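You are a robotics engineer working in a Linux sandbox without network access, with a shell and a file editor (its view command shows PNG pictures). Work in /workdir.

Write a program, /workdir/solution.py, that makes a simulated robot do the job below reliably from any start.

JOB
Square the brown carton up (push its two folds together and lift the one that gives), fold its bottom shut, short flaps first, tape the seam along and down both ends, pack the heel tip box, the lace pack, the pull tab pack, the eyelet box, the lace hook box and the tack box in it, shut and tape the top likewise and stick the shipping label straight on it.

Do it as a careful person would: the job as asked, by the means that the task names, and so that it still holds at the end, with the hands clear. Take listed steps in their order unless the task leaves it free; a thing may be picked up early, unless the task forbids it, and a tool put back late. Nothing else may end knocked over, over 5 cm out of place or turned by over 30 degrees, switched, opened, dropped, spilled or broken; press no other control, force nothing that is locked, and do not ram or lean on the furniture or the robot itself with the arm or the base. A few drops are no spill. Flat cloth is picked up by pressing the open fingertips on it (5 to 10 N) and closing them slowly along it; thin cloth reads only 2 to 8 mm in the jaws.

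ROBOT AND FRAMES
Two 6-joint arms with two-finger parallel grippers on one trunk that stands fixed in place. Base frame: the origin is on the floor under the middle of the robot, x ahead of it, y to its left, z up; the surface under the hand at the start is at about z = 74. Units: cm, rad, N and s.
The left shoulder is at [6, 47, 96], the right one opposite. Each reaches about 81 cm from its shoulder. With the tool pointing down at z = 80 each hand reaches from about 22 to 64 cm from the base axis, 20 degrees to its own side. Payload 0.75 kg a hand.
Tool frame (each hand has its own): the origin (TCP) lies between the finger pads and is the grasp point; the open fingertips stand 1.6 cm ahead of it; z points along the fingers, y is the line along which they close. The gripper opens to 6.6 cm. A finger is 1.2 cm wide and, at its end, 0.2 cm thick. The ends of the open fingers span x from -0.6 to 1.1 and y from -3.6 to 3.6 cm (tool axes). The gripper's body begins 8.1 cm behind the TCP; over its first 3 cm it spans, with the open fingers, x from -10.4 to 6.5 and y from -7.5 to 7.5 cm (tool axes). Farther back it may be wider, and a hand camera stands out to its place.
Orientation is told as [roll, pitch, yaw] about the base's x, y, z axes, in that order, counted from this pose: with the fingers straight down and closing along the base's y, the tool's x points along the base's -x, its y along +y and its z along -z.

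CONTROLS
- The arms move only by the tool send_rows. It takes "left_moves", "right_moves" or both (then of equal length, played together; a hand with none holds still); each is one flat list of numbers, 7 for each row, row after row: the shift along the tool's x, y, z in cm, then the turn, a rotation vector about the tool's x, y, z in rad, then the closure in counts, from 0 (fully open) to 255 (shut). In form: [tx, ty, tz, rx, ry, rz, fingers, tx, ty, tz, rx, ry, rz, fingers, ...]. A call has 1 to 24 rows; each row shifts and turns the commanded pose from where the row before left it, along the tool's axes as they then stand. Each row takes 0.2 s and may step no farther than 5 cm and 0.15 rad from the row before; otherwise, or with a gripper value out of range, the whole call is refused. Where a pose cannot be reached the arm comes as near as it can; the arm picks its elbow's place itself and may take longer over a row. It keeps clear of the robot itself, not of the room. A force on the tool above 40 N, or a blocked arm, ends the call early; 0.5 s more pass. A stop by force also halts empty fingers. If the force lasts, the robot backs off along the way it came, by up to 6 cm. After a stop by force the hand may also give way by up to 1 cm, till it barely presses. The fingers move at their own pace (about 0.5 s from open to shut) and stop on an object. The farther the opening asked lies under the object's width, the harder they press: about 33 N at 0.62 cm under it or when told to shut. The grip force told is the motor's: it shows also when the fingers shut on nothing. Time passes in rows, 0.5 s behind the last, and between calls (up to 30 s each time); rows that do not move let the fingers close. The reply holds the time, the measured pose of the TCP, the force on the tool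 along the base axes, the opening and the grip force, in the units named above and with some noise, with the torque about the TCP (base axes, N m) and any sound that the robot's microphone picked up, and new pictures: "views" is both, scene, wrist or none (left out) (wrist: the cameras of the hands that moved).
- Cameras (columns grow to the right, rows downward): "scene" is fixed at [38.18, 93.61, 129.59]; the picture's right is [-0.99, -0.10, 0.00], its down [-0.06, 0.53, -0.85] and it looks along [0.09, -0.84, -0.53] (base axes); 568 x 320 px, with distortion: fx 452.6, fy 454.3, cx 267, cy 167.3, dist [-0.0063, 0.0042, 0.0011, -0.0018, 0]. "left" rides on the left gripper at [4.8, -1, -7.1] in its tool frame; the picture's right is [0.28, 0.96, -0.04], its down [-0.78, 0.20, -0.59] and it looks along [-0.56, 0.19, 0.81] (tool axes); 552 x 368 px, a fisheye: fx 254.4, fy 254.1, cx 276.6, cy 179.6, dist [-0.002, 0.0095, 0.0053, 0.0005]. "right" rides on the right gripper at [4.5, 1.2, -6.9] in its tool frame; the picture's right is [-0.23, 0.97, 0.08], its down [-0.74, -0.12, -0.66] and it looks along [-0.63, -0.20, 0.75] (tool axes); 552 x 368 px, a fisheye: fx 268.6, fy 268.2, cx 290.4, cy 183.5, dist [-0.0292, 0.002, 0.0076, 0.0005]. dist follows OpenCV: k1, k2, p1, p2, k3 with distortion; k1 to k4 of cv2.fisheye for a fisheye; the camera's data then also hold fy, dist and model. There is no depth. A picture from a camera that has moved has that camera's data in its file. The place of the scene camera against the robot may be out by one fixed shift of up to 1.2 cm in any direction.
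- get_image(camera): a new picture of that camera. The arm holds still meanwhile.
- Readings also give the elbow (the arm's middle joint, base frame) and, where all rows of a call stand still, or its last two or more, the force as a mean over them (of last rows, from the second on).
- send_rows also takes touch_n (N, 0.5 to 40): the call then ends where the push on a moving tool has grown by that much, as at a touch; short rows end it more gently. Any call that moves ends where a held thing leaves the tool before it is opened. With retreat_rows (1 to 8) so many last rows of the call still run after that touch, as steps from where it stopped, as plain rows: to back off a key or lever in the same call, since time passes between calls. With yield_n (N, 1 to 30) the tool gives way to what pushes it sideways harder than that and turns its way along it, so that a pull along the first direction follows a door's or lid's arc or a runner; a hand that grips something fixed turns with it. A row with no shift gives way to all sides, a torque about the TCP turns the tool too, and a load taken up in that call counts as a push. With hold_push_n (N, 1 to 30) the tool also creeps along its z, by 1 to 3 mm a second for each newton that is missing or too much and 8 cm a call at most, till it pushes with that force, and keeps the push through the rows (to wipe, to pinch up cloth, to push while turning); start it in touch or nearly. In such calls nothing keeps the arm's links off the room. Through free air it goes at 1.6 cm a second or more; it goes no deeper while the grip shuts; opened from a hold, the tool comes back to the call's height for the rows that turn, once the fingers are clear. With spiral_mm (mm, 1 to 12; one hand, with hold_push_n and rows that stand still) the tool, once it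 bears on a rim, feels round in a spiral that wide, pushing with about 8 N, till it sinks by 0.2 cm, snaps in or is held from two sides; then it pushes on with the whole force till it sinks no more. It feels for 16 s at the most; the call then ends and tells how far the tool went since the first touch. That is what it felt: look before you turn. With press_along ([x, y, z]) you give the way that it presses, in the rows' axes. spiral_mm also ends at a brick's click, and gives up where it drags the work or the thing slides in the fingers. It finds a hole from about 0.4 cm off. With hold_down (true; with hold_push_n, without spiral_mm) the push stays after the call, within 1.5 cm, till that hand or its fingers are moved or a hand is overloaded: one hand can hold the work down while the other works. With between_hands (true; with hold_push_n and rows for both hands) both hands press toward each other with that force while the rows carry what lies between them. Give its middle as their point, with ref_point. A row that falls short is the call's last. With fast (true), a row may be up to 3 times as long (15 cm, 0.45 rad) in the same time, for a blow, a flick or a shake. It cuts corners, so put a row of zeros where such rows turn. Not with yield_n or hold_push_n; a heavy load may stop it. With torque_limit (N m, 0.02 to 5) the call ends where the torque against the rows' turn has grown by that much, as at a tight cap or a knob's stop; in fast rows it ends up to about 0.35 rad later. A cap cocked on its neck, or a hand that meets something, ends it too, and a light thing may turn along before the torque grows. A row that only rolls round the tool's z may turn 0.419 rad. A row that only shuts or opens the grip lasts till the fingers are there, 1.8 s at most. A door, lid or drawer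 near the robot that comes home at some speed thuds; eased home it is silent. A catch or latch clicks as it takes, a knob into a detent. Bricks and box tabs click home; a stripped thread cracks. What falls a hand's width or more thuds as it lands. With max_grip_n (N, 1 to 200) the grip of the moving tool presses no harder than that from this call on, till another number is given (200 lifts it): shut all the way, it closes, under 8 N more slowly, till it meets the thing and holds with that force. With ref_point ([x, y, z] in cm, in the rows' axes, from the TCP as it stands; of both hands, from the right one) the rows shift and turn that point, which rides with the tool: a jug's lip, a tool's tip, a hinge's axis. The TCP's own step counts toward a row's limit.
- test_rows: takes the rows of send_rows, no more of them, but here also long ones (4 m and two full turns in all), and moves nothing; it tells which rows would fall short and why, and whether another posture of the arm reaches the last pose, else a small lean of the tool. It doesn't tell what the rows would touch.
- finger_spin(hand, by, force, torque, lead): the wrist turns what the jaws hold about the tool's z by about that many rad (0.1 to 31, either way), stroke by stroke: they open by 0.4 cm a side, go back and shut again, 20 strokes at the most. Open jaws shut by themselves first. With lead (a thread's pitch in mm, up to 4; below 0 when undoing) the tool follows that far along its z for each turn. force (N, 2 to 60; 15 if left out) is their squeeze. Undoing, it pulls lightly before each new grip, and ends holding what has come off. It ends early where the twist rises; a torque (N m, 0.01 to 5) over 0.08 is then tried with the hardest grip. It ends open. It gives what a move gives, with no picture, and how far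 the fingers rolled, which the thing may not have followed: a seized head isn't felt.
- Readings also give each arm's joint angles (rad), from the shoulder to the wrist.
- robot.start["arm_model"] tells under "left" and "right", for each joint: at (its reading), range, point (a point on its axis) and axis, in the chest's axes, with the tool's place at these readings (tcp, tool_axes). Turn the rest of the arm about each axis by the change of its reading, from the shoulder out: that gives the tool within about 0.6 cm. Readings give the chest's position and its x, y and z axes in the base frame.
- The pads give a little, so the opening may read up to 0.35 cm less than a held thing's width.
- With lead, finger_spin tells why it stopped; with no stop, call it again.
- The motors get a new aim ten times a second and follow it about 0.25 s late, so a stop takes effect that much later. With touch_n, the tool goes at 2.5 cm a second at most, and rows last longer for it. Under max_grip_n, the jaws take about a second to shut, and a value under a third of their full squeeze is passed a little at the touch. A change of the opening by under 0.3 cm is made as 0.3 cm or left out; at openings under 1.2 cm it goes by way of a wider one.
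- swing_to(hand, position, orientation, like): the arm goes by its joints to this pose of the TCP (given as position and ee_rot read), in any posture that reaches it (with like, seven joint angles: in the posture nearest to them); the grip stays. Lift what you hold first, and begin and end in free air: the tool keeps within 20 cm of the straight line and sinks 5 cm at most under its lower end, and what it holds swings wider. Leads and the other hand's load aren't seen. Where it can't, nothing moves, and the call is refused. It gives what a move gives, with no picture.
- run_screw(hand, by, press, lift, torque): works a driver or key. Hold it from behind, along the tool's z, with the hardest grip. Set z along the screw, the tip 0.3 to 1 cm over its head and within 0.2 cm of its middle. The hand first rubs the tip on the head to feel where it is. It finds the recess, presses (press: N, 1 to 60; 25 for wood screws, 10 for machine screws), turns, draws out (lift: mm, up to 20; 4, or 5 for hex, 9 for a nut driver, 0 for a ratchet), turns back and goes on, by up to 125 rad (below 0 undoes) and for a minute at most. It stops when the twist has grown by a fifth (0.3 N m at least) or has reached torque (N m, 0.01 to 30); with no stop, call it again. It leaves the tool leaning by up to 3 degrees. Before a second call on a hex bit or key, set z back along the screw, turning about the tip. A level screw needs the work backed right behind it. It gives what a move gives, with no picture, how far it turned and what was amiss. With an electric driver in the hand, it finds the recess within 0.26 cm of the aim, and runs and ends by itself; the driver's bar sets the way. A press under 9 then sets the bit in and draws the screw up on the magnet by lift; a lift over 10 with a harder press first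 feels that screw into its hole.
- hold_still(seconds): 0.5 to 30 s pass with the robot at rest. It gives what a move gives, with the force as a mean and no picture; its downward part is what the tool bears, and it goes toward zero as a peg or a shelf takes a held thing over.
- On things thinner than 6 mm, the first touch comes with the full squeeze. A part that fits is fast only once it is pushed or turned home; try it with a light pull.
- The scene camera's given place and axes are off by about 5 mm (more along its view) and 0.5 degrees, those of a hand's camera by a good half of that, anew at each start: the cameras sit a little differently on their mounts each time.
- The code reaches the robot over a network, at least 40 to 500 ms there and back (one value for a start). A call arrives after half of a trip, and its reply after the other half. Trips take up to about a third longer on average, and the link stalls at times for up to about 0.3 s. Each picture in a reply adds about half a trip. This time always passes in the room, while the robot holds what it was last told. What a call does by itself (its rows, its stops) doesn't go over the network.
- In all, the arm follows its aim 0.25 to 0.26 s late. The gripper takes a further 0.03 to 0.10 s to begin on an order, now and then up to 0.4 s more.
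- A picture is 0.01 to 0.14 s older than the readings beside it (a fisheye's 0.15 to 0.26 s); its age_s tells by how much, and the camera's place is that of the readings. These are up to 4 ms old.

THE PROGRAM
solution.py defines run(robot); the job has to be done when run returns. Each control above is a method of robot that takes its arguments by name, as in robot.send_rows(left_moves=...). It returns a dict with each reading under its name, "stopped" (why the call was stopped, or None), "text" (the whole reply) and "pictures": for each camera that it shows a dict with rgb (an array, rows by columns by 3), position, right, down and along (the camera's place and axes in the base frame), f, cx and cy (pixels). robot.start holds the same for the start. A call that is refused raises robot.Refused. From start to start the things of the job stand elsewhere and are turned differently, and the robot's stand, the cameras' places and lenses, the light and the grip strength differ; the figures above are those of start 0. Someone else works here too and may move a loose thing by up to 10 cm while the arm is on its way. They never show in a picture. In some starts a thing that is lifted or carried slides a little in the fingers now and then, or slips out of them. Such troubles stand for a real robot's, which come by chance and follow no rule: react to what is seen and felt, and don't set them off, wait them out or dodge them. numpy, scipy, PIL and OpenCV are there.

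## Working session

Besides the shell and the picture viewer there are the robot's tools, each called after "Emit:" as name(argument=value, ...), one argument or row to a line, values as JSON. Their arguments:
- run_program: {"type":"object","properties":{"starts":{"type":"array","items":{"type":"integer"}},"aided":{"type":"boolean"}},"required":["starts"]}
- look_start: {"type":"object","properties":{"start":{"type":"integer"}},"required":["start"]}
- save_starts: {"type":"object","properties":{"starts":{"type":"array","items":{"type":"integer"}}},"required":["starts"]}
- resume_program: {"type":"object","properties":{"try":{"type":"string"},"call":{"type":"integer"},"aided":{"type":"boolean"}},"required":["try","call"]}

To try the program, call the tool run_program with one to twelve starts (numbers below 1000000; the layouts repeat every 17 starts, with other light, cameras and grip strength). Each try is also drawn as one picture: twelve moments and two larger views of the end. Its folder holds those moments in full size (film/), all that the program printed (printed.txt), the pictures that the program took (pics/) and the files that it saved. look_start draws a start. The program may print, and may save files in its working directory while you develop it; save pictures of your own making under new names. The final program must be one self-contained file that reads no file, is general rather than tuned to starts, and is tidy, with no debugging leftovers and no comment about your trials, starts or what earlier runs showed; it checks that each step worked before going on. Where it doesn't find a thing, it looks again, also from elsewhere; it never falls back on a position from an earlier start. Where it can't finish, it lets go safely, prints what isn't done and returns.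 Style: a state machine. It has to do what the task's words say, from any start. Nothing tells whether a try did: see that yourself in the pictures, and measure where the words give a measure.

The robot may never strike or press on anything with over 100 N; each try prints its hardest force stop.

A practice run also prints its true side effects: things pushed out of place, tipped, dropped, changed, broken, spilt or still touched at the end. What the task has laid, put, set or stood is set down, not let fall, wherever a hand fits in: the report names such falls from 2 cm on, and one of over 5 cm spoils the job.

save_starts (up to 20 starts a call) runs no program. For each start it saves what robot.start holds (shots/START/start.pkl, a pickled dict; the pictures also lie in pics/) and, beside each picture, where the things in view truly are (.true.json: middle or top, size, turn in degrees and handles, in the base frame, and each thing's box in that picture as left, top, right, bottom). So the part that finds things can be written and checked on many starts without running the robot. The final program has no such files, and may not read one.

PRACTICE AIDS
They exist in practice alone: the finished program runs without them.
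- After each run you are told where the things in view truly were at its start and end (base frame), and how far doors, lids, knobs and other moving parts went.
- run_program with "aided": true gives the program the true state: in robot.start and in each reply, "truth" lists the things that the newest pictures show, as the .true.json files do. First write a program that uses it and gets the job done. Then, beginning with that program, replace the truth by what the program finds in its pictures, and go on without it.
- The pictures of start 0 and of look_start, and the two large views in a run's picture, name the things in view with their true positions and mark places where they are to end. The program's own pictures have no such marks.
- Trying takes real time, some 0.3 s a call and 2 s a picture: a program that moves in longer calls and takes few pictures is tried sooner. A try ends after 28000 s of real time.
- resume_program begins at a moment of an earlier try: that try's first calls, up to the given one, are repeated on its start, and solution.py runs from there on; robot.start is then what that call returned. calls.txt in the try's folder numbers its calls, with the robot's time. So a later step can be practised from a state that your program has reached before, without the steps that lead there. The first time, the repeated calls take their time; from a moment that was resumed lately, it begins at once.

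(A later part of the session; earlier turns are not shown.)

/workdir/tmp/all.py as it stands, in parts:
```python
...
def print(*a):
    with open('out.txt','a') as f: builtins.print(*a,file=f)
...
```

```bash
cd /workdir && sed -n 1,330p src/h_job.py
```

```text
def on_tape_line(lid, s, lean, press):
    """Pose of the gun with its roller so far along the tape's line from the lid's middle, leaning back and pressed in."""
    beyond = abs(s) - (LONG / 2 + CARD)
    bend, off = np.clip(beyond / 2, 0, 1) * SQUARE, ROLLER - press
    roller = vec(np.sign(s) * (min(abs(s), LONG / 2 + CARD) + off * math.sin(bend)), 0, off * math.cos(bend) - max(beyond - 2, 0))
    return lid * Pose(roller, axes(vec(0, 1, 0), x=vec(-math.sin(rad(lean)), 0, -math.cos(rad(lean)))))


def gun_grasp(dip=41, along=-17.3, deep=-1.9):
    """The hand on the gun's handle; the gun hangs in the fingers till the handle's end bears on the hand."""
    return tips((along, HANDLE[1], deep), aim(0, dip, 180))


class Taper(Folder):
    """Working with the tape gun."""
    # Stages as (place along the tape's line, lean, press).
    FAR_HALF = ((-20, 7, -2), (-20, 0, 2), (-17.5, 2, 2), (-15, 5, 2), (-14.4, 9, 0.8), (-13.2, 13, -0.1), (-11, 13, -0.3),
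                (-11, 13, 2), (-7, 10, 2), (-3.5, 7.5, 2), (0, 5, 2))
    NEAR_HALF = ((0, 5, 2), (3.7, 5, 2), (7.4, 6.5, 2), (11, 10, 2), (11.5, 15, -0.3), (13.4, 35, -0.5), (15.2, 52, -0.5),
                 (15.2, 56, 2), (17.3, 56, 2), (19.5, 56, 2), (19.5, 30, 1), (19.5, 30, -2.5), (14, 30, -4))

    def __init__(self, robot):
        super().__init__(robot)
        self.gun = self.gun_home = self.grasp = None
        self.gun_has_fallen = False
        self.track = self.rips_before = 0

    def note_gun(self, pose):
        self.gun, self.things["gun"] = pose, gun_parts(pose)

    def hold_gun(self, grasp):
        self.grasp, gun = grasp, grasp.inv()
        self.right.carry(np.c_[gun(GUN_BALLS[:, :3]), GUN_BALLS[:, 3]], (0.5, gun(-11, 4.5, -0.3)), gun.R[:, 2])

    def plan_at_gun(self, gun, stages=((1.5, 7), (0, 0), (0, 14))):
        """A way at the gun's handle, by stages (back, above); the hand may be a little skew where its wrist would be at a stop."""
        holds = list(itertools.product(range(50, 81, 6), (0, -6, 6, -12, 12), (0, -6, 6)))
        grasps = [gun * tips(gun_grasp()(0, 0, TIP), rx(rad(roll)) @ aim(skew, dip, 180)) for dip, skew, roll in holds]
        ways = [[grasp.moved(UP * above - gun.R[:, 0] * back) for back, above in stages] for grasp in grasps]
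        bias = [dip / 20 - 2.5 + abs(skew) / 8 + abs(roll) / 5 for dip, skew, roll in holds]
        return self.plan(self.right, ways, bias, touch=["gun", "table"], width=5, margin=1.5)

    def room_round(self, gun):
        return (self.carton.boxes().distance(gun(GUN_BALLS[:, :3])) - GUN_BALLS[:, 3]).min()

    def see_gun(self):
        """Find the gun, and look once more if it is not where the camera was aimed."""
        finder = find_fallen_gun if self.gun_has_fallen else find_gun
        for _ in range(3):
            aimed, near = self.gun(-17, 5, 0), vec(*self.gun(ROLL_AXLE)[:2], self.table)
            views = [self.look((self.right, aimed, 30, (0, lean, -1)))[0] for lean in (0.6, -0.6) if self.gun_has_fallen]
            self.note_gun(self.search("tape gun", self.right, aimed, 27, lambda views: finder(views, near, 17), views)[0])
            if norm(self.gun(-17, 5, 0) - aimed) < 4:
                return

    def plan_righting(self):
        """Draw the gun toward its place: by its handle, rolling it toward its plate, or else with open fingers pressed on its roll.

        The plan's choice is the closure and the gun's last pose.
        """
        arm, now, plans = self.right, gun_site(self.gun), []
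        now[4] = wrap(now[4] + SQUARE / 2) - SQUARE / 2
        change = gun_site(self.gun_home) - now
        change[2], change[4] = wrap(change[2]), np.clip(0.6 * change[4], -rad(85), rad(85))
        handle, roll = (Pose(self.gun(point), rz(now[2])) for point in ((-21, HANDLE[1], 0), ROLL_AXLE))
        holds = [(handle * tips(-1.4 * UP, aim(0, dip, spin)), SHUT) for dip in range(50, 131, 16) for spin in (0, 180)]
        holds += [(roll * tips(1.2 * UP, aim(heading, 78)), OPEN) for heading in range(0, 360, 30) if abs(self.gun.R[2, 2]) > 0.9]
        strays = np.random.default_rng(0).normal(size=(60, 3)) * np.outer(np.linspace(0, 1, 60), (9, 9, 1.8))
        strays = [np.r_[stray, 0, 0] for stray in strays if cv2.pointPolygonTest(self.outline, tuple(now[:2] + change[:2] + stray[:2]), True) > 4]
        left_over = np.linalg.norm(np.divide(strays, (10, 10, 1, 1, 1)), axis=1)
        shares = np.array([(min(1.5 * s, 1), min(1.5 * s, 1), s * s, s, s * s) for s in np.linspace(0, 1, 15)])
        for hand, grip in holds:
            grasp = self.gun.inv() * hand
            arm.carry(np.c_[grasp.inv()(GUN_BALLS[:, :3]), GUN_BALLS[:, 3] - 0.6])
            free = 1 if grip == SHUT else (1, 1, 0, 0, 0)
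            guns = [[gun_on(self.table, now + share * free * (change + stray)) for share in shares] for stray in strays]
            ways = [[hand.moved(6 * UP), *(gun * grasp for gun in way), (way[-1] * grasp).ahead(-6)] for way in guns]
            plans.append(self.plan(arm, ways, left_over + 4 * (grip == OPEN), touch=["gun", "table"], width=6.6, margin=1.5))
            plans[-1].choice = grip, guns[plans[-1].choice][-1]
        arm.carry()
        return min(plans)

    def ready_gun(self):
        """Find the gun, and set it right step by step if it has fallen and cannot be taken as it lies."""
        arm = self.right
        for _ in range(6):
            self.see_gun()
            if self.gun.R[2, 2] > 0.9 and self.plan_at_gun(self.gun).cost < 12:
                return
            plan = self.plan_righting()
            grip, gun = plan.choice
            self.begin(plan, OPEN)
            self.follow(plan, 1, 2, pace=1.0)
            self.set_grip([arm], grip)
            self.check(arm.width > 1.2, "the hand has missed the tape gun")
            self.note_gun(gun)
            self.follow(plan, 2, -1, pace=1.0)
            self.set_grip([arm], OPEN)
            self.follow(plan, -1)
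        raise Setback("the tape gun cannot be set right")

    def take_gun(self):
        """Lift the gun with a light grip, so that it swings down till its handle bears on the hand, then hold it fast."""
        arm, plan = self.right, self.plan_at_gun(self.gun)
        self.begin(plan, gap(5))
        self.confirm("tape gun", arm, self.gun, GUN_RED, RED, 0.42)
        if not self.gun_has_fallen and norm(self.gun(ROLL_AXLE) - self.gun_home(ROLL_AXLE)) > 4:
            self.gun_home = self.gun
        self.follow(plan, 1, 2, pace=1.2)
        self.check(self.settle(arm), "the hand does not get to the tape gun")
        self.set_grip([arm], SHUT, max_grip_n=16)
        self.check(1.2 < arm.width < 3, "the hand has missed the tape gun")
        del self.things["gun"]
        self.hold_gun(gun_grasp())
        self.follow(plan, 2, pace=0.8)
        self.set_grip([arm], SHUT, max_grip_n=200)

    def see_grasp(self):
        """Show the gun to the left hand's camera, to learn how it hangs in the fingers."""
        arm = self.right
        shown = [[Pose((x, y, self.table + z), rz(rad(yaw))) * Pose(-ROLL_AXLE) * self.grasp]
                 for x in (40, 46) for y in (8, 0) for z in (24, 32) for yaw in (40, 60, 80)]
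        self.begin(self.plan(arm, shown, margin=4), pace=2.5)
        hub = (arm.pose * self.grasp.inv())(-15, 5, 0)
        views = [self.look((self.left, hub, 24, sight))[0] for sight in ((0.6, -0.5, -0.7), (-0.1, -0.6, -0.8))]
        held = lambda x: gun_grasp(*x[:3]) * Pose((0, x[3], 0), rz(x[4]) @ rx(x[5]))
        shape = lambda x: Boxes(placed(arm.pose * held(x).inv(), GUN_RED))
        fit = max((Fit(views, shape, (dip, -17.3, -1.9, 0, 0, 0), (8, 0.3, 0.3, 0.05, 0.008, 0.02), RED, 0.4, 0.8).run(20, 12, 6, 3, 3)
                   for dip in (41, 55)), key=lambda fit: fit.share)
        print("   grasp", fit.x, fit.share)
        self.check(fit.share > 0.4, "the tape gun is not in the hand as it should be")
        self.hold_gun(held(fit.x))

    def put_gun_back(self):
        """Lay the gun where it was, or a little farther from the carton."""
        arm, grasp = self.right, self.grasp
        away = unit((self.gun_home(ROLL_AXLE) - self.carton.middle()) * (1, 1, 0))
        place = self.gun_home.moved(away * np.clip(3.5 + 2 * self.setbacks - self.room_round(self.gun_home), 0, 2 + self.setbacks / 3))
        arm.carry()
        plan = self.plan_at_gun(place, ((0, 14), (0, 7), (0, 0), (1.5, 8)))
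        self.hold_gun(grasp)
        self.begin(plan, pace=2.5)
        self.follow(plan, 1, 3, pace=0.6)
        self.note_gun(place)
        self.grasp = None
        arm.carry()
        self.set_grip([arm], gap(5))
        self.follow(plan, 3)

    def plan_tape(self):
        """The gun's way, and a hold for the left hand, for the far half of the seam; its choice is the same for the near half."""
        lid, grasp, halves = self.carton.lid(), self.grasp, []
        room = dict(touch=["carton"], without=self.carton.upper_parts() + ["gun"], margin=1.5)
        self.hold_gun(grasp or gun_grasp())
        way = [on_tape_line(lid, *stage) * self.grasp for stage in self.FAR_HALF + self.NEAR_HALF]
        whole, middle = self.plan(self.right, [way], width=2, **room), len(self.FAR_HALF)
        astride = [tips((7, 0, 0), aim(heading, dip, spin), 0.25) for dip in (60, 50, 40) for spin in (0, 180) for heading in (180, 165)]
        aside = [tips((x, -6.3, 0), aim(heading, dip, spin), 0.25)
                 for x in (5, 1) for heading in (90, 115, 140) for dip in (35, 50) for spin in (0, 180)]
        for first, last, holds, width, high in ((0, middle, astride, 6.6, 9), (middle, len(way), aside, 0, 4)):
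            steps = [first, first, *range(first, last)]
            gun = Plan(whole.cost / 2, {self.right: [way[i] for i in steps]}, {self.right: whole.angles[self.right][steps]})
            ways = [[(lid * hold).moved(UP * above) for above in (high, 4) + (-0.4,) * (last - first)] for hold in holds]
            halves.append(self.best_together([(hold, gun) for hold in self.rated(self.left, ways, width=width, **room)], 3))
        far, near = halves
        if not grasp:
            far.cost += max(4.5 - self.room_round(self.gun), 0) ** 2 / 3
            self.grasp = None
            self.right.carry()
        return Plan(far.cost + near.cost, far.ways, far.angles, near)

    def tape_sounds(self):
        """The tape rips off the roll as it is laid, and snaps as it is cut."""
        return re.findall(r"\b(?:rip|snap)\b", self.heard)

    def rips(self):
        return self.tape_sounds().count("rip")

    def tape_hangs_on(self):
        return self.tape_sounds()[-1:] == ["rip"]

    def roller(self, hand):
        """Where the roller is over the lid, with the hand in this pose."""
        return (self.carton.lid().inv() * hand * self.grasp.inv()).p

    def roll(self, *stages):
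        """Pressed down, the arm also gives sideways, which is allowed for."""
        lines = [self.carton.lid() * Pose((0, self.track + 0.25 * max(press, 0) * (abs(s) < LONG / 2), 0)) for s, _, press in stages]
        self.go({self.right: [on_tape_line(line, *stage) * self.grasp for line, stage in zip(lines, stages)]}, pace=0.5)

    def seek_seam(self, s, lean, press):
        """The tape takes only along the seam: set the roller down to either side, and keep the track on which it is heard."""
        for track in sorted((0, 1.2, -1.2), key=lambda track: track == self.track):
            if self.rips() == self.rips_before:
                self.roll((s, lean, -0.6))
                self.track = track
                self.roll((s, lean, -0.6), (s, lean, press))
                print("   rock", self.track)

    def roll_firmly(self, stages, give, press=2.0):
        """Roll with a press that is told by how far the arm gives; on a wall the gun is leant against its giving. Gives the last press.

        The tape has to be heard in each stage, unless it has got ahead in the one before.
        """
        arm = self.right
        for s, lean, _ in stages:
            wall, ahead = np.sign(s) * (abs(s) > LONG / 2), self.rips() > self.rips_before + 1
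            self.rips_before = self.rips()
            for _ in range(4):
                stage = s, lean + wall * 2 * (press - 2), press
                self.roll(stage)
                given = (self.roller(arm.pose) - self.roller(arm.goal)) @ (wall, 0, 1 - abs(wall))
                if given > give or press > 4.2:
                    break
                self.check(wall or press - given < 1.7, "the roller has slipped off the flaps")
                press = min(press + 1.2 * (give + 0.3 - given), 4.3)
            if self.tape_hangs_on() and not ahead and abs(s) < 19:
                self.seek_seam(*stage)
            print("   wall %.1f press %.1f given %.1f" % (s, press, given), self.roller(arm.pose).round(1))
        return press

    def start_tape(self):
        """Roll up the far end; once more, firmer and to either side, if the tape is not heard to take."""
        for self.track, more in ((0, 0), (1.2, 1), (-1.2, 1), (0, 2)):
            stages = [(s, lean - 4 * more, press) for s, lean, press in self.FAR_HALF[1:4]]
            press = self.roll_firmly(stages[:2], 1.8 + 0.3 * more)
            if self.tape_hangs_on():
                return self.roll_firmly(stages[2:], 1.6, press)
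            self.roll((*stages[1][:2], -2), self.FAR_HALF[0])
        raise Setback("the tape does not take")

    def run_tape(self):
        """Tape up the far end, along the seam and down the near end, while the left hand holds the flaps and the carton."""
        left, far = self.left, self.plan_tape()
        near = far.choice
        self.begin(far, OPEN, SHUT, pace=2.5)
        self.confirm_carton()
        self.follow(far, 1, 3, pace=1.0)
        self.press({left: -UP}, 24 if self.taped else 27, 3.4)
        self.carton.upper_folds()[:] = SQUARE
        self.start_tape()
        landing = -11 + np.clip(self.roller(self.right.pose)[0] + LONG / 2 + CARD, 0, 1.5)
        stages = [(max(s, landing), lean, press) for s, lean, press in self.FAR_HALF[6:]]
        self.roll(*self.FAR_HALF[4:6], stages[0])
        press = self.roll_firmly(stages[1:], 1.6)
        self.go({left: far.ways[left][1:2]})
        self.travel({left: near.angles[left][0]}, SHUT)
        self.go({left: near.ways[left][2:3]}, pace=1.0)
        self.press({left: -UP}, 21, 1.8)
        self.roll_firmly(self.NEAR_HALF[1:4], 1.6, press)
        self.roll(*self.NEAR_HALF[4:7])
        self.settle(self.right, within=0.4)
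        self.cut_tape(self.roll_firmly(self.NEAR_HALF[7:10], 1.5))
        self.go({left: near.ways[left][1:2]})

    def cut_tape(self, press):
        """Tip the blade into the tape and draw back; again and farther, if no snap is heard."""
        end, lean, _ = self.NEAR_HALF[9]
        for tipped in (30, 25, 20):
            self.roll((end, lean, press), (end, tipped, press - 1))
            if not self.tape_hangs_on():
                break
        self.roll(*self.NEAR_HALF[-2:])

    def tape_seen(self, views):
        """The share of the seam, and of the strip down each end, that the pictures show under tape."""
        lid, shares = self.carton.lid(), []
        views = views + self.look(*((arm, lid(end * LONG / 2, 0, -3), 24, lid.R @ (-end, 0, -1)) for arm, end in ((self.left, 1), (self.right, -1))))
        for view in views:
            view.hide(self.carton.boxes())
        for first, last in ((-11, 11), (-18, -15), (15, 18)):
            strip = np.array([[on_tape_line(lid, s, 0, ROLLER - 0.1)(0, 0, y) for s in np.linspace(first, last, 12)] for y in (-0.8, 0.8)])
            shares.append(float((plan_view(views, strip, TAPE) + 0.1 >= plan_view(views, strip, CARDBOARD)).mean()))
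        return shares


def on_label(place, x, z, skew, dip, spin):
    """The hand at a label; however skew it holds, the label bends straight across."""
    return place * tips((x, 0, z), ry(rad(dip)) @ aim(skew, 0, spin), 0.25)


class Packer(Taper):
    """Putting the goods in and the label on."""
    # The end and the side of the carton's floor for each item.
    SLOTS = {"heel tip box": (1, 1), "lace pack": (1, -1), "pull tab pack": (-1, 1), "eyelet box": (-1, -1), "lace hook box": (0, 1), "tack box": (0, -1)}

    def __init__(self, robot):
        super().__init__(robot)
        self.halves = {}
        self.waiting, self.lifted, self.packed = list(ITEMS), set(), {}
        self.label, self.label_laid = None, None
        self.carried = None

    def note_item(self, name, foot):
        self.things[name] = [(foot.ahead(self.halves[name][2]), self.halves[name])]

    def floor(self):
        """Frame on the carton's floor, with x along it and away from the left shoulder."""
        along = self.carton.pose.R[:, 0] * np.sign(self.carton.pose.R[:, 0] @ (self.carton.middle() - self.left.link.shoulder))
        return Pose((*self.carton.middle()[:2], self.table + 2 * CARD), axes(UP, x=along))

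    def slot(self, name):
        """How far along its row an item goes: to an end wall, or midway between its neighbours."""
        end, row = self.SLOTS[name]
        if end:
            return self.packed.get(name) or end * (LONG / 2 - 0.5 - self.halves[name][0])
        return sum(self.slot(other) - side * self.halves[other][0] for other, (side, r) in self.SLOTS.items() if side and r == row) / 2

    def plans_in(self, name):
        """Ways to set an item down in its slot, each with the tilt in the fingers that it asks for."""
        floor, half, x, row = self.floor(), self.things[name][0][1], self.slot(name), self.SLOTS[name][1]

        def inside(share, above, lean, spin, roll=20):
            R = rx(rad(roll * row)) @ aim(0, 90 - lean, spin)
            return floor * tips((share * x, 11 * R[1, 2], max(2 * half[2] - 1.9, 0.7) + 0.34 * half[1] + above), R, 0.25)

        puts = list(itertools.product(range(-44, 45, 4), (0, 180)))
        ways = [[inside(0.4, 20, max(lean, 12), spin, 8), inside(0.8, 8, max(lean, 0.7 * lean), spin), inside(0.92, 2.5, lean, spin), inside(1, 0, lean, spin)]
                for lean, spin in puts]
        plans = self.rated(self.left, ways, margin=1.2, touch=["carton", "table"], width=2 * half[1] + 0.9)
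        return [(plan, -lean if spin else lean) for plan, (lean, spin) in zip(plans, puts)]

    def plan_packing(self):
        return max(min(self.plans_in(name))[0] for name in self.waiting)

    def plans_on(self, name, item, half):
        """Ways to take an item across its y, each with its tilt in the fingers; a far one may have to be taken askew."""
        plans = []
```

```bash
cd /workdir && sed -n '331,$p' src/h_job.py; cat exp/dev.py
```

```text
        for skew in (0, -12, 12, -24, 24, -33, 33):
            width = 2 * half[1] / math.cos(rad(skew)) + abs(skew) / 35 + 1.4
            height = lambda roll: max(2 * half[2] - 1.9, 0.7, 0.3 + width / 2 * abs(math.sin(rad(roll))))
            rolls = [roll for roll in range(-32, 33, 8) if height(roll) + half[1] * abs(math.tan(rad(roll))) < 2 * half[2] - 0.55]
            picks = list(itertools.product(range(-54, 55, 9), (skew, 180 + skew), rolls))
            grasps = [item * tips((0, 0, height(roll) - half[2]), aim(heading, 90 - tilt) @ rx(rad(roll)), 0.25) for tilt, heading, roll in picks]
            bias = [abs(roll) / 5 / half[2] + (tilt / 60) ** 2 + abs(skew) / 6 + 10 * max(width - 6.6, 0) for tilt, _, roll in picks]
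            takes = self.rated(self.left, [[grasp.ahead(-2).moved(UP * 4), grasp] for grasp in grasps], bias, 1.0,
                               touch=["table", "board"], without=[name], width=min(width, 6.6))
            plans += [(take, tilt) for take, (tilt, _, _) in zip(takes, picks)]
        return sorted(plans)[:60]

    def plan_push(self, name):
        """Push one end of a far item that lies across round, so that it points more toward the shoulder."""
        (item, half), = self.things[name]
        outward = -item.inv()(self.left.link.shoulder)[:2]
        x, y = np.sign(outward)
        pivot, spot = vec(-2 * x, 0, 0), (half + (-0.6, 0.3, -0.8)) * (x, -y, -1)
        arc = [item(pivot + rz(rad(angle) * x * y) @ (spot - pivot)) + UP * above for angle, above in ((-12, 6), (-12, 0), (15, 0), (45, 0), (35, 0), (35, 6))]
        heading = math.degrees(math.atan2(*(item.p - self.left.link.shoulder)[1::-1]))
        ways = [[tips(point, aim(heading + skew, dip, spin), 0.25) for point in arc] for skew in (0, -25, 25) for dip in (35, 45, 55, 70, 85) for spin in (0, 180)]
        needless = norm(outward) < 45 or abs(unit(outward)[1]) < 0.5
        return self.plan(self.left, ways, 6 * needless, touch=["table", "board"], without=[name], width=0, margin=1.0)

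    def see_item(self, name):
        """Find an item anew, and give the ways to take it; a short one is noted crosswise if it is easier to take by its ends."""
        (item, half), = self.things[name]
        near = item.ahead(-half[2]).p
        foot, half = self.search(name, self.left, near, 22, lambda views: find_tumbled(views, name, self.halves[name], near, 17))
        self.halves[name], item = half, foot.ahead(half[2])
        boxes = [(item, half)] + [(item * Pose(R=rz(SQUARE)), half[[1, 0, 2]])] * int(half[0] < 2.95)
        takes, self.things[name] = min((self.plans_on(name, *box), [box]) for box in boxes)
        return takes

    def pack_item(self, name):
        """Take an item and set it down in its slot."""
        arm, takes = self.left, self.see_item(name)
        push = self.plan_push(name)
        if takes[0][0].cost > push.cost + 9 - 2 * self.setbacks:
            self.begin(push, SHUT)
            self.follow(push, 1, pace=0.8)
            takes = self.see_item(name)
        (item, half), = self.things[name]
        (take, _), (put, _) = min(itertools.product(takes, self.plans_in(name)),
                                  key=lambda pair: pair[0][0].cost + pair[1][0].cost + ((pair[0][1] - pair[1][1]) / 18) ** 2)
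        print("   pack", name, take.choice, _, take.cost, put.cost)
        self.check(put.cost < self.limit, "the hand does not reach into the carton")
        self.begin(take, gap(take.width))
        off = self.confirm(name, arm, item, [(Pose(), half)], edge_tint(name))
        self.go({arm: [pose.moved(off) for pose in take.ways[arm]]}, pace=1.0)
        self.check(self.settle(arm, within=0.25), "the hand does not get to the " + name)
        self.go({arm: [(None, SHUT)]}, max_grip_n=15)
        self.check(abs(arm.width - 2 * half[1]) < 1.2, "the hand has missed the " + name)
        held = take.ways[arm][1].inv() * item
        arm.carry(np.array([(*held(s * (half[0] - half[1]), 0, 0), half[1] * 1.15) for s in (-1, 1)]), (0.1, held.p))
        self.carried = name, take, self.things.pop(name)
        self.lifted.add(name)
        self.follow(take, 0, 1)
        self.begin(put, pace=3.0)
        self.confirm_carton()
        self.follow(put, 1, 3, pace=1.2)
        self.settle(arm, within=0.25)
        self.follow(put, 3, pace=0.8)
        self.carried = None
        self.things[name] = [(arm.pose * held, half)]
        arm.carry()
        self.set_grip([arm], gap(arm.width + 0.9), max_grip_n=200)
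        self.go({arm: [put.ways[arm][3].ahead(-2.5)] + put.ways[arm][1::-1]})

    def see_inside(self, name):
        """Look into the carton for an item, and note where it lies."""
        for lean in (0.12, 0.35, -0.1):
            views = self.look((self.left, self.floor()(self.slot(name) / 2, 0, 0), 33, self.floor().R @ (lean * np.sign(self.slot(name)), 0, -1)))
            self.see_carton(views=views + self.pictures("scene"))
            views[0].hide(self.carton.boxes())
            sure, foot, _ = find_tumbled(views, name, self.halves[name], self.floor().p, 9)
            print("   inside", name, sure, self.floor().inv() * foot, self.slot(name))
            if sure > 0.43 and oblong((LONG / 2, SHORT / 2))(self.floor().inv()(foot.p)[:2]) < 0:
                self.packed[name] = self.floor().inv()(foot.p)[0]
                self.things.pop(name, None)
                return True
        return False

    def note_label(self, pose):
        self.label, self.things["feeder"] = pose, [(pose * Pose((2.6, 0, -0.05 - FEEDER[2])), FEEDER)]

    def take_label(self):
        """Pinch the label's free end and peel it off the feeder. Gives the skew and spin of the hand on it."""
        arm = self.right
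        self.note_label(self.search("shipping label", arm, self.label.p, 24, lambda views: find_label(views, self.label.p, 17))[0])
        stages = ((-10, 1.2), (-4.4, 0), (-4.4, 1), (-4.6, 3), (-5.5, 6), (-8, 9), (-12, 12))
        holds = list(itertools.product((0, -10, 10), range(15, 46, 5), (90, 270)))
        ways = [[on_label(self.label, x, z, *hold) for x, z in stages] for hold in holds]
        laying = {spin: min(self.plan_label(0, spin).cost, 2 * self.limit) for spin in (90, 270)}
        plan = self.plan(arm, ways, [abs(skew) / 5 + abs(dip - 20) / 10 + laying[spin] / 2 for skew, dip, spin in holds], touch=["feeder"], width=3, margin=1.2)
        self.begin(plan, gap(3))
        self.confirm("shipping label", arm, self.label, [(Pose(), LABEL)], GREY)
        self.settle(arm)
        self.follow(plan, 1, 2, pace=1.0)
        self.settle(arm)
        self.set_grip([arm], SHUT)
        self.follow(plan, 2, pace=0.6)
        left_behind = locate(self.pictures(arm.side, "scene"), [(Pose(), LABEL)], PAPER, [(0, self.label)], (1, 1, 0.2, 0.1, 0.001))[0]
        print("   left behind", left_behind)
        self.check(left_behind < 0.55, "the hand has missed the shipping label")
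        up = vec(0, np.sign(arm.pose.R[2, 1]), 0)
        arm.carry(np.array([(x, -up[1] * z / 4, z + TIP, 2.2) for x in (-2, 2) for z in (3, 8)]), up=up)
        return holds[plan.choice][::2]

    def label_places(self):
        """Where the leaflet shows the label: along the seam, in the middle of a long flap."""
        return [self.carton.lid() * Pose((0, y, 0), rz(yaw)) for y in (3.9, -3.9) for yaw in (math.pi, 0)]

    def plan_label(self, skew=0, spin=270):
        """The right hand lays the label down from its far end on, while the left one holds the carton."""
        lid, plans = self.carton.lid(), []
        stages = ((-2.5, 10), (-2.2, 6.5), (-3.2, 4.5), (-4, 2.5), (-4.3, 1.3), (-5.4, 1.3), (-6.5, 1.3), (-9, 2), (-10, 8))
        for number, place in enumerate(self.label_places()):
            lays = [[on_label(place, x, z, skew, dip, spin) for x, z in stages] for dip in (28, 35)]
            holds = [[tips(2.15 * lid.p - 1.15 * place.p + UP * above, lid.R @ aim(heading, dip, roll), 0.25) for above in (4,) + (0,) * 8]
                     for heading in (90, 115, 140) for dip in (35, 50, 65) for roll in (90, 270)]
            plans.append(self.plan_each({self.left: holds, self.right: lays}, touch=["carton"], width=1.4))
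            plans[-1].choice = number
        return min(plans)

    def lay_label(self, hold):
        arm, plan = self.right, self.plan_label(*hold)
        self.begin(plan, SHUT, pace=2.5)
        self.confirm_carton()
        self.follow(plan, 1, 2, pace=1.0)
        self.press({self.left: -UP}, 20, 1.4)
        self.settle(arm)
        self.go({arm: plan.ways[arm][2:5]}, pace=0.5)
        arm.carry()
        self.label_laid = self.label_places()[plan.choice]
        self.set_grip([arm], gap(1.4))
        self.go({arm: plan.ways[arm][5:8]}, pace=0.4)
        self.go({arm: plan.ways[arm][8:], self.left: [None, plan.ways[self.left][0]]})

    def see_label(self):
        """Find the label on the carton."""
        self.see_carton()
        lid = self.carton.lid().p
        self.label_laid = self.search("label on the carton", self.right, lid, 26, lambda views: find_label(views, lid, 8))[0]
        print("   label", self.carton.lid().inv() * self.label_laid)
        return self.label_laid

    def press_label(self):
        ways = [[self.label_laid * tips((x, 0, z), aim(heading, dip, spin), 0.25) for x in (3.8, 0, -3.8) for z in (3, 0, 3)]
                for heading in range(0, 360, 45) for dip in (70, 85) for spin in (0, 180)]
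        plan = min(self.plan(arm, ways, touch=["carton"], width=3) for arm in self.arms.values())
        self.begin(plan, gap(3))
        for first, last in ((1, 2), (2, 5), (5, 8)):
            self.follow(plan, first, last, pace=1.0)
            self.press(dict.fromkeys(plan.ways, -UP), 20, 1.3)
        self.follow(plan, 8)


# ---- The state machine ----

class Job(Packer):
    """The job as a state machine: each state does a step, checks it, and names the state that comes next."""
    TRIES = 5

    def survey(self):
        self.things = {"unknown": [(Pose((60, 0, self.table)), (40, 90, 10)), (Pose((88, 0, self.table + 14)), (30, 50, 20))]}
        self.carton, views = None, []
        for arm in self.arms.values():
            self.anchor(arm)
        for x, y, dip, spin in ((36, 42, 84, 0), (42, 38, 80, 150), (34, 15, 86, 0)):
            self.travel({arm: arm.link.postures(Pose((x, -arm.link.sign * y, 108), aim(0, dip, -arm.link.sign * spin)))[0] for arm in self.arms.values()}, OPEN)
            views += self.pictures(*SIDES, *["scene"] * (not views))
        score, guess = find_flat_carton(views, self.table)
        self.check(score > 0.3, "the flat carton is not to be seen")
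        for arm in self.arms.values():
            views += self.look_round(arm, Carton(lying(*guess), FLAT).middle())
        fit = calibrate(views, self.eyes.values(), guess)
        print("   calibrated", score, fit.share, fit.x[:4], np.degrees(self.left.offsets), np.degrees(self.right.offsets))
        for arm in self.arms.values():
            self.anchor(arm)
        self.check(fit.share > 0.7, "the pictures of the flat carton do not agree")
        self.table, self.carton, self.views = fit.x[3], Carton(lying(*fit.x[:4]), FLAT), views
        return self.take_stock

    def take_stock(self):
        tint, self.outline = find_table_top(self.views, self.carton, self.table)
        sure, leaflet, _ = find_leaflet(self.views, self.table, tint)
        if sure > 0.4:
            self.things["leaflet"] = [(leaflet * part * Pose((3, 0, 0)), np.add(half, (3, 0, 0))) for part, half in LEAFLET]
        board, scale = self.search("spares board", self.left, (50, 36, self.table), 38, lambda views: find_board(views, self.table), self.views)
        self.things["board"] = [(board.moved(-BOARD * UP), BOARD * scale)]
        near = vec(52, -28, self.table)
        self.gun_home = self.search("tape gun", self.right, near, 35, lambda views: find_gun(views, near, 30), self.views)[0]
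        self.note_gun(self.gun_home)
        near = vec(66, -28, self.table + 2 * FEEDER[2])
        self.note_label(self.search("shipping label", self.right, near, 30, lambda views: find_label(views, near, 30), self.views)[0])
        views = [self.look((self.left, board.p, 32, sight))[0] for sight in ((0, 0, -1), (0.3, 0.6, -1), (0.3, -0.6, -1))]
        for name, (size, _) in ITEMS.items():
            alike = [2 * half.max() / ITEMS[other][0][0] for other, half in self.halves.items() if other.split()[-1] == name.split()[-1]]
            finder = lambda views: find_tumbled(views, name, vec(*size) / 2 * np.median(alike or [1]), board.p, 9 + 2 * len(views), 0.05)
            foot, self.halves[name] = self.search(name, self.left, board.p, 32, finder, views)
            self.note_item(name, foot)
        del self.things["unknown"]
        return self.square_up

    def square_up(self):
        if self.carton.is_flat():
            self.bring_to_site(self.FLAT_SITE, self.plan_opening)
        if self.carton.corner < rad(72):
            self.open_up()
        self.check(self.carton.corner > rad(72), "the carton has not stayed open")
        return self.stand

    def stand(self):
        if not self.carton.stands():
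            self.make_room()
            self.turn_over()
        self.check(self.carton.stands(), "the carton does not stand")
        return self.shut_short_flaps

    def shut_short_flaps(self):
        if self.carton.upper_folds()[1::2].max() < 0.25:
            self.bring_to_site(self.FOLDING_SITE, self.plan_short, *[self.plan_tuck] * bool(self.taped), corner=None if self.taped else SQUARE)
            self.check(abs(self.carton.corner - SQUARE) < rad(4), "the carton is not square")
        self.fold_short()
        self.check(self.carton.upper_folds()[1::2].min() > rad(55), "a short flap has not stayed down")
        return self.shut_long_flaps

    def shut_long_flaps(self):
        if self.carton.upper_folds()[1::2].min() < rad(79) and self.carton.upper_folds()[::2].max() < 0.5:
            self.bring_to_site(self.PACKING_SITE, self.plan_tuck)
            self.tuck()
            self.check(self.carton.upper_folds()[::2].max() > 0.5, "the long flap has not gone over the short ones")
        self.bring_to_site(self.TAPING_SITE, self.plan_tape, self.plan_long)
        self.fold_long()
        self.check(self.carton.upper_folds().min() > rad(35), "a flap has not stayed down")
        return self.tape

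    def tape(self):
        self.ready_gun()
        if self.plan_tape().cost > 14 - 4 * self.setbacks:
            self.bring_to_site(self.TAPING_SITE, self.plan_tape)
        self.take_gun()
        self.see_grasp()
        self.run_tape()
        self.put_gun_back()
        views = self.see_carton()
        self.check(self.carton.upper_folds()[::2].min() > rad(68), "the tape does not hold the flaps")
        self.carton.upper_folds()[:] = SQUARE
        shares = self.tape_seen(views)
        print("   tape", shares)
        self.check(min(shares) > 0.7, "the tape does not run along the seam and down both ends")
        self.taped.add(self.carton.upper_end())
        return self.stick_label if TOP in self.taped else self.turn

    def turn(self):
        if self.carton.upper_end() == BOTTOM:
            if self.carton.stands():
                self.bring_to_site(self.PACKING_SITE, self.plan_turning)
            else:
                self.make_room()
            self.turn_over()
        self.check(self.carton.upper_end() == TOP, "the carton does not stand on its bottom")
        return self.pack

    def pack(self):
        """An item that gives trouble waits till the others are out of its way."""
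        if not (self.waiting[0] in self.lifted and self.see_inside(self.waiting[0])):
            if self.setbacks >= 3:
                self.waiting.append(self.waiting.pop(0))
            self.bring_to_site(self.PACKING_SITE, self.plan_packing)
            self.pack_item(self.waiting[0])
            self.check(self.see_inside(self.waiting[0]), "the %s is not in the carton" % self.waiting[0])
        del self.waiting[0]
        return self.pack if self.waiting else self.shut_short_flaps

    def stick_label(self):
        if not self.label_laid:
            self.bring_to_site(self.TAPING_SITE, self.plan_label)
            self.lay_label(self.take_label())
        self.see_label()
        self.press_label()
        self.check(abs(wrap(yaw_of(self.see_label()) - yaw_of(self.carton.pose), SQUARE)) < rad(8), "the label is not straight")
        return self.finish

    def finish(self):
        self.park(self.left, self.right)

    def let_go(self):
        """Put down what the hands hold, and take them off what they touch."""
        if self.carried:
            name, take, self.things[name] = self.carried
            if self.left.width > 2:
                self.travel({self.left: take.angles[self.left][0]}, pace=3.0)
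                self.follow(take, 1, pace=1.0)
            else:
                self.note_item(name, Pose((*self.left.pose.p[:2], self.table + BOARD[2])))
            self.carried = None
        if self.grasp and self.right.width > 1.2:
            if self.room_round(self.right.pose * self.grasp.inv()) < 1:
                self.move({self.right: [self.right.goal.moved(UP * (4 - min(self.roller(self.right.pose)[2], 0)))]}, pace=1.0)
            self.put_gun_back()
        elif self.grasp:
            self.note_gun(gun_on(self.table, gun_site(self.right.pose * self.grasp.inv()) * (1, 1, 1, 0, 0)))
            self.grasp, self.gun_has_fallen = None, True
        for arm in self.arms.values():
            arm.carry()
            self.move({arm: [(None, gap(arm.width + 1.5)), None, None]}, max_grip_n=200)
            away = arm.goal.ahead(-3).moved(UP * 2)
            if arm.link.slack(arm.link.nearest(away, arm.goal_q)) > 0.03:
                self.move({arm: [away]}, pace=1.0)

    def undone(self):
        steps = [("squaring the carton up", self.carton and self.carton.corner > rad(55)), ("shutting and taping the bottom", BOTTOM in self.taped)]
        steps += [("packing the " + name, name in self.packed) for name in ITEMS]
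        steps += [("shutting and taping the top", TOP in self.taped), ("sticking the label on straight", False)]
        return ", ".join(step for step, done in steps if not done)

    def give_up(self):
        for step in (self.let_go, self.finish):
            try:
                step()
            except Exception as trouble:
                self.report(step, trouble)
        print("Not done: " + self.undone())

    def run(self):
        """After a setback the hands let go, the carton is looked at anew, and the same state is tried again."""
        state = self.survey
        while state:
            if self.setbacks == self.TRIES:
                return self.give_up()
            try:
                if self.setbacks:
                    self.let_go()
                    if self.carton:
                        self.see_carton()
                state, self.setbacks = self.enter(state), 0
            except Exception as trouble:
                self.setbacks += 1
                self.report(state, trouble)

    def enter(self, state):
        return state()

    def report(self, state, trouble):
        print("%s: %s" % (state.__name__, trouble))


np.set_printoptions(suppress=True, precision=2, linewidth=200)
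import traceback, time, pickle, builtins, base64, zlib, sys, copy
def print(*a):
    with open('out.txt','a') as f: builtins.print(*a,file=f)
Pose.__repr__=lambda self:"%s z%s x%s" % (np.round(self.p, 2), np.round(self.R[:, 2], 3), np.round(self.R[:, 0], 3))
def enc(o):
    if isinstance(o,dict): return {k:enc(v) for k,v in o.items()}
    if type(o) in (list,tuple): return type(o)(enc(v) for v in o)
    if type(o).__name__ in globals() and hasattr(o,'__dict__'): return {'@':type(o).__name__,'d':enc(o.__dict__)}
    return o
def dec(o):
    if isinstance(o,dict):
        if '@' in o:
            x=object.__new__(globals()[o['@']]); x.__dict__.update(dec(o['d'])); return x
        return {k:dec(v) for k,v in o.items()}
    if type(o) in (list,tuple): return type(o)(dec(v) for v in o)
    return o
class Spy:
    def __init__(s,robot): s._r=robot; s.n=0; s.Refused=robot.Refused; s.start=dict(robot.start); s.hook=None; s.before=None
    def __getattr__(s,name):
        def call(**k):
            if s.before: s.before()
            s.n+=1
            r=getattr(s._r,name)(**k)
            if s.hook: s.hook(name,r)
            return r
        return call
def jac(link,q):
    P=link.frames(q)[2]; J=np.zeros((6,6))
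    for i in range(6):
        d=np.zeros(6); d[i]=1e-4; Q=link.frames(q+d)[2]; J[:3,i]=(Q.p-P.p)/1e-4/100; J[3:,i]=turn_of(Q.R@P.R.T)/1e-4
    return J
def real(a): return a.force+np.linalg.solve(jac(a.link,a.q).T,vec(.25,2.2,1.9,.05,.15,0)*a.drift)[:3]
class Stop(BaseException): pass
class Dev(Job):
    until=None
    def __init__(s, robot):
        spy=Spy(robot); s.T={}; s._fresh={}; s._states={}; s._pics=[]; s._calls=[]; s.v={}; s.off=np.zeros(3); s.state=None; s._t=time.time()
        res=globals().get('RESUME')
        if res:
            st=dec(min((pickle.loads(zlib.decompress(base64.b64decode(r))) for r in res),key=lambda q:abs(q['reply']['t']-spy.start.get('t',0))+sum(norm(np.subtract(q['reply'][k],spy.start.get(k,0))) for k in ('left_position','right_position')))); spy.start={**st['reply'],**spy.start}
            spy.start.setdefault('arm_model',{k:{'point':[0,[6,y,0]]} for k,y in zip(SIDES,(47,-47))})
        Job.__init__(s,spy); spy.hook=s.hook
        if res:
            spy.n=st.pop('n'); st.pop('reply'); arms=st.pop('arms'); eyes=st.pop('eyes'); s.__dict__.update(st)
            for k in SIDES: s.arms[k].__dict__.update(arms[k].__dict__)
            for k,e in s.eyes.items(): e.mount,e.cast=eyes[k].mount,eyes[k].cast
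            s.survey=getattr(s,s.state)
        else: s.hook('start',spy.start)
    def enter(s,state):
        s.state=state.__name__; s.snap(); print('== %s #%d t%.0f real%.0f cpu%.0f'%(s.state,s.robot.n,s.reply.get('t',0),time.time()-s._t,time.process_time()))
        if s.until and s.until(): raise Stop()
        return state()
    def report(s,state,e):
        print('!! #%d'%s.robot.n,state.__name__,str(e)[:80],[(f.name,f.lineno) for f in traceback.extract_tb(e.__traceback__)][2:]); s.show('at')
    def begin(s,plan,*g,**k):
        print('   #%d begin %s cost %.1f choice %s'%(s.robot.n,traceback.extract_stack()[-2].name,plan.cost,getattr(plan.choice,'cost',str(plan.choice)[:20])),[a.side[0] for a in plan.ways]); return Job.begin(s,plan,*g,**k)
    def shift(s,plan,there):
        print('   shift to',there.site()*(1,1,57.3)); return Job.shift(s,plan,there)
    def see_carton(s,*o,**k):
        e=s.carton
        try: return Job.see_carton(s,*o,**k)
        finally:
            c=s.carton; t=s.true_carton()
            far=lambda a,b,k: np.abs(np.r_[(a.middle()-b.middle())/.6,wrap(yaw_of(a.pose)-yaw_of(b.pose),math.pi)/.03,(a.corner-b.corner)/.04,(a.upper_folds()-b.upper_folds())/.15]).max()>k
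            if far(e,c,3): print('       meant',describe(e))
            print('       seen ',describe(c))
            if t and far(t,c,1): print('       TRUE ',describe(t))
    def take_stock(s):
        if 'brown carton' in s.T and not s.off.any(): s.off=s.carton.boxes().p[0]-s.T['brown carton']['centre']; print('   off',s.off)
        return Job.take_stock(s)
    def see_grasp(s):
        Job.see_grasp(s); g=s._fresh.get('red tape gun')
        if g: G=(s.right.pose*s.grasp.inv()).inv(); print('       TRUE gun',G(g['centre']+s.off)-(-14.13,5.05,0),G(g['handles'][0]+s.off)-(-23.5,3.3,0))
    def see_gun(s):
        Job.see_gun(s); g=s._fresh.get('red tape gun')
        if s.gun_has_fallen: print('   gun',(gun_site(s.gun)*(1,1,57.3,57.3,57.3)).round(),*(('TRUE',g['yaw'],g.get('tilt'),(s.gun(-14.13,5.05,0)-g['centre']-s.off).round(1),(s.gun(-23.5,3.3,0)-g['handles'][0]-s.off).round(1)) if g else ()))
    def snap(s):
        st={k:v for k,v in s.__dict__.items() if k[0]!='_' and k not in('robot','left','right','reply','views','survey','until','carried')}
        st.update(n=s.robot.n,reply={k:v for k,v in s.reply.items() if k not in('pictures','truth')})
        s._states[s.robot.n]=zlib.compress(pickle.dumps(enc(st)))
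    def hook(s,name,r):
        if r.get('truth') and r.get('pictures'):
            for t in r['truth']: s.T[t['name']]=t; s._fresh[t['name']]=t
        for c,p in (r.get('pictures') or {}).items():
            p=dict(p); p['rgb']=cv2.imencode('.png',np.asarray(p['rgb'],np.uint8))[1].tobytes()
            s._pics.append(dict(n=s.robot.n,cam=c,data=p,truth=r.get('truth'),arms=enc(s.arms),eye=(s.eyes[c].mount,s.eyes[c].cast),carton=copy.deepcopy(enc(s.carton)),table=s.table,things=enc(s.things),taped=set(s.taped),off=s.off,grasp=enc(s.grasp),halves=dict(s.halves),tag=[f.name for f in traceback.extract_stack()[-11:-2]]))
        if name!='get_image':
            if name!='start': s._fresh={}
            s._calls.append((s.robot.n,name,r.get('stopped'),r.get('t'),[f.name for f in traceback.extract_stack()[-8:-4]],{k:(a.link.frames(joints_read(r,k)+a.offsets)[2](0,0,TIP),a.goal(0,0,TIP),r[k+'_contact_force'],r[k+'_width']) for k,a in s.arms.items() if k+'_contact_force' in r}))
            for l in r.get('text','').split('\n'):
                if l and not l.startswith(('t:','left_','right_','chest','truth','pictures','taken')) and 'joints allow' not in l and 'stops so far' not in l: print('   TXT',s.robot.n,l.split(' (the readings')[0].split('; the commanded')[0][:140])
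    def show(s,tag,sides=SIDES):
        for k in sides:
            a=s.arms[k]; m=a.pose; g=a.goal
            print(f"   #{s.robot.n} {tag} {k[0]} tip{m(0,0,TIP).round(1)} e{m.p-g.p} F{a.force.round()} w{a.width}")
    def pic(s,*cams):
        for c in cams: s.robot.get_image(camera=c)
    def true_carton(s):
        return true_carton(s._fresh,s.T,s.off,s.carton)
    def note(s,tag,cams=('scene',),sides=SIDES):
        s.show(tag,sides); s.pic(*cams); c=s.true_carton()
        if c: print('    TRUE',describe(c))
    def why(s,arm,way,**room):
        sp=s.space(arm,**room); q=arm.link.solve(np.array([a.p for a in way]),np.array([a.R for a in way])); q=np.unwrap(q,axis=1)
        print(arm.side,'cost',sp.rate([way])[0],'stretch',arm.link.span(q[0]).round())
        for k in (0,1): print('   slack',arm.link.slack(q[k]-arm.offsets),'bend',q[k,:,4].round(1))
        print('   free',sp.clearance(q[0]).round(1))
    def save(s):
        s.snap()
        pickle.dump(s._pics,open('pics.pkl','wb')); pickle.dump(s._calls,open('calls.pkl','wb')); pickle.dump(s._states,open('states.pkl','wb'))
WALLS=('front','right','back','left')
PARTS=['brown carton']+['brown carton %s wall'%w for w in WALLS[1:]]+['brown carton %s %s flap'%(w,e) for e in('bottom','top') for w in WALLS]
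def describe(c):
    return "(%.1f %.1f %.1f) yaw %.1f up %.2f corner %.1f"%(*c.middle(),math.degrees(yaw_of(c.pose)),c.pose.R[2,2],math.degrees(c.corner))+f" {np.degrees(c.upper_folds()).round().astype(int)}"
def true_carton(F,T,shift,prior=None):
    corner=prior.corner if prior else rad(2)
    for k in (1,2,3):
        if PARTS[k] in F: corner=rad(F[PARTS[k]]['now'] if k!=2 else 180-F[PARTS[k]]['now'])
    c=Carton(Pose(),corner,[rad(T[n]['now']) if n in T else 0 for n in PARTS[4:]]); B=c.boxes(); a=[];b=[]
    for k,n in enumerate(PARTS):
        if n in F:
            a.append(B.p[k]); b.append(F[n]['centre']+shift)
            if k>=4: a.append(flap_frame(wall_frames(c.pose,corner)[k%4],k%4,BOTTOM if k<8 else TOP,0).p); b.append(F[n]['pivot']+shift)
    if len(a)<3: return None
    a=np.array(a); b=np.array(b)
    if np.linalg.svd(a-a.mean(0))[1][1]<2: return None
    R=Rotation.align_vectors(b-b.mean(0),a-a.mean(0))[0].as_matrix(); c.pose=Pose(b.mean(0)-R@a.mean(0),R)
    return c
def run(robot):
    d=Dev(robot)
    try: main(d)
    except Stop: pass
    except Exception:
        e=sys.exc_info(); print('FAIL',repr(e[1])[:200],[(f.name,f.lineno) for f in traceback.extract_tb(e[2])][1:])
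    print('END #%d t%.0f real%.0f'%(d.robot.n,d.reply.get('t',0),time.time()-d._t)); d.save()
def gunchk(s,tag,cams=('scene',)):
    s.pic(*cams); c=s.true_carton(); lid=s.carton.lid(); L=lid.inv(); R=s.right
    G=L*R.pose*s.grasp.inv(); Gg=L*R.goal*s.grasp.inv(); g=s._fresh.get('red tape gun')
    t='#%d %s roller goal%s e%s F%s w%.2f'%(s.robot.n,tag,Gg.p.round(1),(G.p-Gg.p).round(1),(L.R@R.force).round(),R.width)
    if g: t+=' gun%s%s'%((L(g['centre']+s.off)-G(-14.13,5.05,0)).round(1),(L(g['handles'][0]+s.off)-G(-23.5,3.3,0)).round(1))
    if c: t+=' box%s r%s %s'%(L(c.middle()+c.pose.R[:,2]*c.upper_end()*5.25).round(1),np.degrees(L.R@turn_of(c.pose.R@s.carton.pose.R.T)).round(1),np.degrees(c.folds).round().astype(int))
    print(re.sub(' +',' ',t+' L e%s'%(L.R@(s.left.pose.p-s.left.goal.p)).round(1)))
```

```bash
cd /workdir && cat > solution.py <<'E'
def run(robot):
    print(robot.start["text"])
E
```

```text
(no output)
```

Emit:
resume_program(
  try="138_start360",
  call=328,
)

```text
start 360: the program ran to its end; ended at 687 s after 0 calls; force stops 1, the hardest at 40 N; side effects: order gun is still touched; picture: runs/139_start360/film.png
truly, at the start (base frame, cm): brown carton middle [44.0, 9.2, 74.8], turned -90.0 degrees; heel tip box middle [63.6, 41.4, 76.9], turned 78.0 degrees; brown carton inside top [39.5, 9.2, 83.5], turned -90.0 degrees; lace pack middle [52.8, 44.0, 76.5], turned -23.0 degrees; pull tab pack middle [61.2, 32.9, 76.3], turned -13.0 degrees; eyelet box middle [49.2, 34.3, 76.7], turned -102.0 degrees; lace hook box middle [52.1, 51.6, 76.7], turned -94.0 degrees; tack box middle [62.6, 50.8, 76.6], turned 62.0 degrees; shipping label middle [72.4, -27.5, 82.1], turned -101.0 degrees; brown carton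 back bottom flap middle [34.5, -7.8, 75.8], turned to 0.0 degrees (shut 90.0, open 0.0); brown carton back wall middle [43.9, -7.8, 75.8], turned to 178.0 degrees (shut 90.0, open 0.0); brown carton front bottom flap middle [34.6, 9.2, 74.8], turned to 0.0 degrees (shut 90.0, open 0.0); brown carton left bottom flap middle [35.0, 12.7, 75.5], turned to 0.0 degrees (shut 90.0, open 0.0); brown carton left wall middle [44.0, 12.7, 75.5], turned to 2.0 degrees (shut 90.0, open 0.0); brown carton back top flap middle [53.3, -7.9, 75.8], turned to 0.0 degrees (shut 90.0, open 0.0); brown carton front top flap middle [53.4, 9.1, 74.8], turned to 0.0 degrees (shut 90.0, open 0.0)
truly, at the end (base frame, cm): brown carton middle [41.5, -19.1, 88.5], turned -25.0 degrees; heel tip box middle [63.6, 41.4, 76.9], turned 78.0 degrees; brown carton inside top [45.3, -11.3, 93.0], turned -25.0 degrees; lace pack middle [52.8, 44.0, 76.5], turned -23.0 degrees; pull tab pack middle [61.2, 32.9, 76.3], turned -13.0 degrees; eyelet box middle [49.2, 34.3, 76.7], turned -102.0 degrees; lace hook box middle [52.1, 51.6, 76.7], turned -94.0 degrees; tack box middle [62.6, 50.8, 76.6], turned 62.0 degrees; shipping label middle [72.4, -27.5, 82.1], turned -101.0 degrees; red tape gun middle [51.4, -28.8, 94.9], turned -4.0 degrees; brown carton left bottom flap middle [38.4, -8.2, 93.4], turned to 90.0 degrees (shut 90.0, open 0.0); brown carton back bottom flap middle [47.8, -7.7, 93.6], turned to 90.2 degrees (shut 90.0, open 0.0); brown carton back wall middle [49.5, -3.7, 88.6], turned to 92.3 degrees (shut 90.0, open 0.0); brown carton left wall middle [34.5, -6.2, 88.8], turned to 87.7 degrees (shut 90.0, open 0.0); brown carton front bottom flap middle [43.4, -15.3, 93.6], turned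 to 90.2 degrees (shut 90.0, open 0.0); brown carton right bottom flap middle [52.8, -14.7, 93.0], turned to 90.0 degrees (shut 90.0, open 0.0)
truly, parts that move: brown carton back bottom flap turns from 90 (shut) to 0 (open) degrees: 0 at the start, 0 to 90.3 on the way, 90.2 at the end; brown carton back wall turns from 90 (shut) to 0 (open) degrees: 178 at the start, 47.6 to 178 on the way, 92.3 at the end; brown carton front bottom flap turns from 90 (shut) to 0 (open) degrees: 0 at the start, -0.7 to 90.3 on the way, 90.2 at the end; brown carton left bottom flap turns from 90 (shut) to 0 (open) degrees: 0 at the start, -1.1 to 142.6 on the way, 90 at the end; brown carton left wall turns from 90 (shut) to 0 (open) degrees: 2 at the start, 2 to 132.4 on the way, 87.7 at the end; brown carton back top flap turns from 90 (shut) to 0 (open) degrees: 0 at the start, -0.7 to 2.3 on the way, 0.7 at the end; brown carton front top flap turns from 90 (shut) to 0 (open) degrees: 0 at the start, -2.2 to 1.7 on the way, -2.2 at the end; brown carton left top flap turns from 90 (shut) to 0 (open) degrees: 0 at the start, 0 to 0 on the way, 0 at the end
t: 686.8
left_position: [41.51, -0.79, 98.32]
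left_ee_rot: [-0.019, 0.951, 1.424]
left_contact_force: [-2.3, -0.6, -8.7]
left_ft_torque: [-0.17, -0.12, 0.28]
left_width: 0.0
left_grip_force: 24.1
left_joint angles: [0.702, 0.534, 0.0, 1.337, 1.016, 0.93, 1.634]
left_elbow: [21.61, 33.79, 118.78]
right_position: [47.36, -28.87, 93.6]
right_ee_rot: [-0.126, 0.771, 2.939]
right_contact_force: [2.0, -0.3, 21.4]
right_ft_torque: [1.28, -0.66, 0.14]
right_width: 2.29
right_grip_force: 30.6
right_joint angles: [0.595, 0.091, 0.0, 2.107, -1.038, 0.494, -1.566]
right_elbow: [13.2, -42.2, 125.3]
right joints allow a turn about the tool's z of: [4.712, -1.396]
chest position: [-0.03, 0.01, 96.02]
chest axes: [[1.0, 0.0, 0.0003], [0.0, 1.0, -0.0001], [-0.0003, 0.0001, 1.0]]
stops so far: 1, the hardest at 40 N
```

```bash
cd /workdir && cat > solution.py <<'E'
def run(robot):
    for c in ("scene","left","right"): robot.get_image(camera=c)
E
cat tmp/fm.py; ls runs/138_start360/film
```

```text
import sys,cv2,numpy as np
cols=int(sys.argv[1]); sc=float(sys.argv[2]); ims=[]
for a in sys.argv[3:]:
    d,ns=a.split(':'); r,s=d.split('/')
    for n in ns.split(','):
        im=cv2.imread('runs/%s_start%s/pics/%03d_%s.png'%(r,s,int(n[:-1]),{'l':'left','r':'right','s':'scene'}[n[-1]]))
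        c=np.zeros((368,568,3),np.uint8); im=im[:368,:568]; c[:im.shape[0],:im.shape[1]]=im
        c=cv2.resize(c,None,fx=sc,fy=sc,interpolation=cv2.INTER_AREA); cv2.putText(c,s+' '+n,(3,14),0,0.5,(0,255,255),1); ims.append(c)
while len(ims)%cols: ims.append(ims[0]*0)
cv2.imwrite('tmp/m.png',np.vstack([np.hstack(ims[i:i+cols]) for i in range(0,len(ims),cols)]))
00_0s.png
01_29s.png
02_74s.png
03_153s.png
04_189s.png
05_243s.png
06_301s.png
07_370s.png
08_465s.png
09_551s.png
10_608s.png
11_709s.png
```

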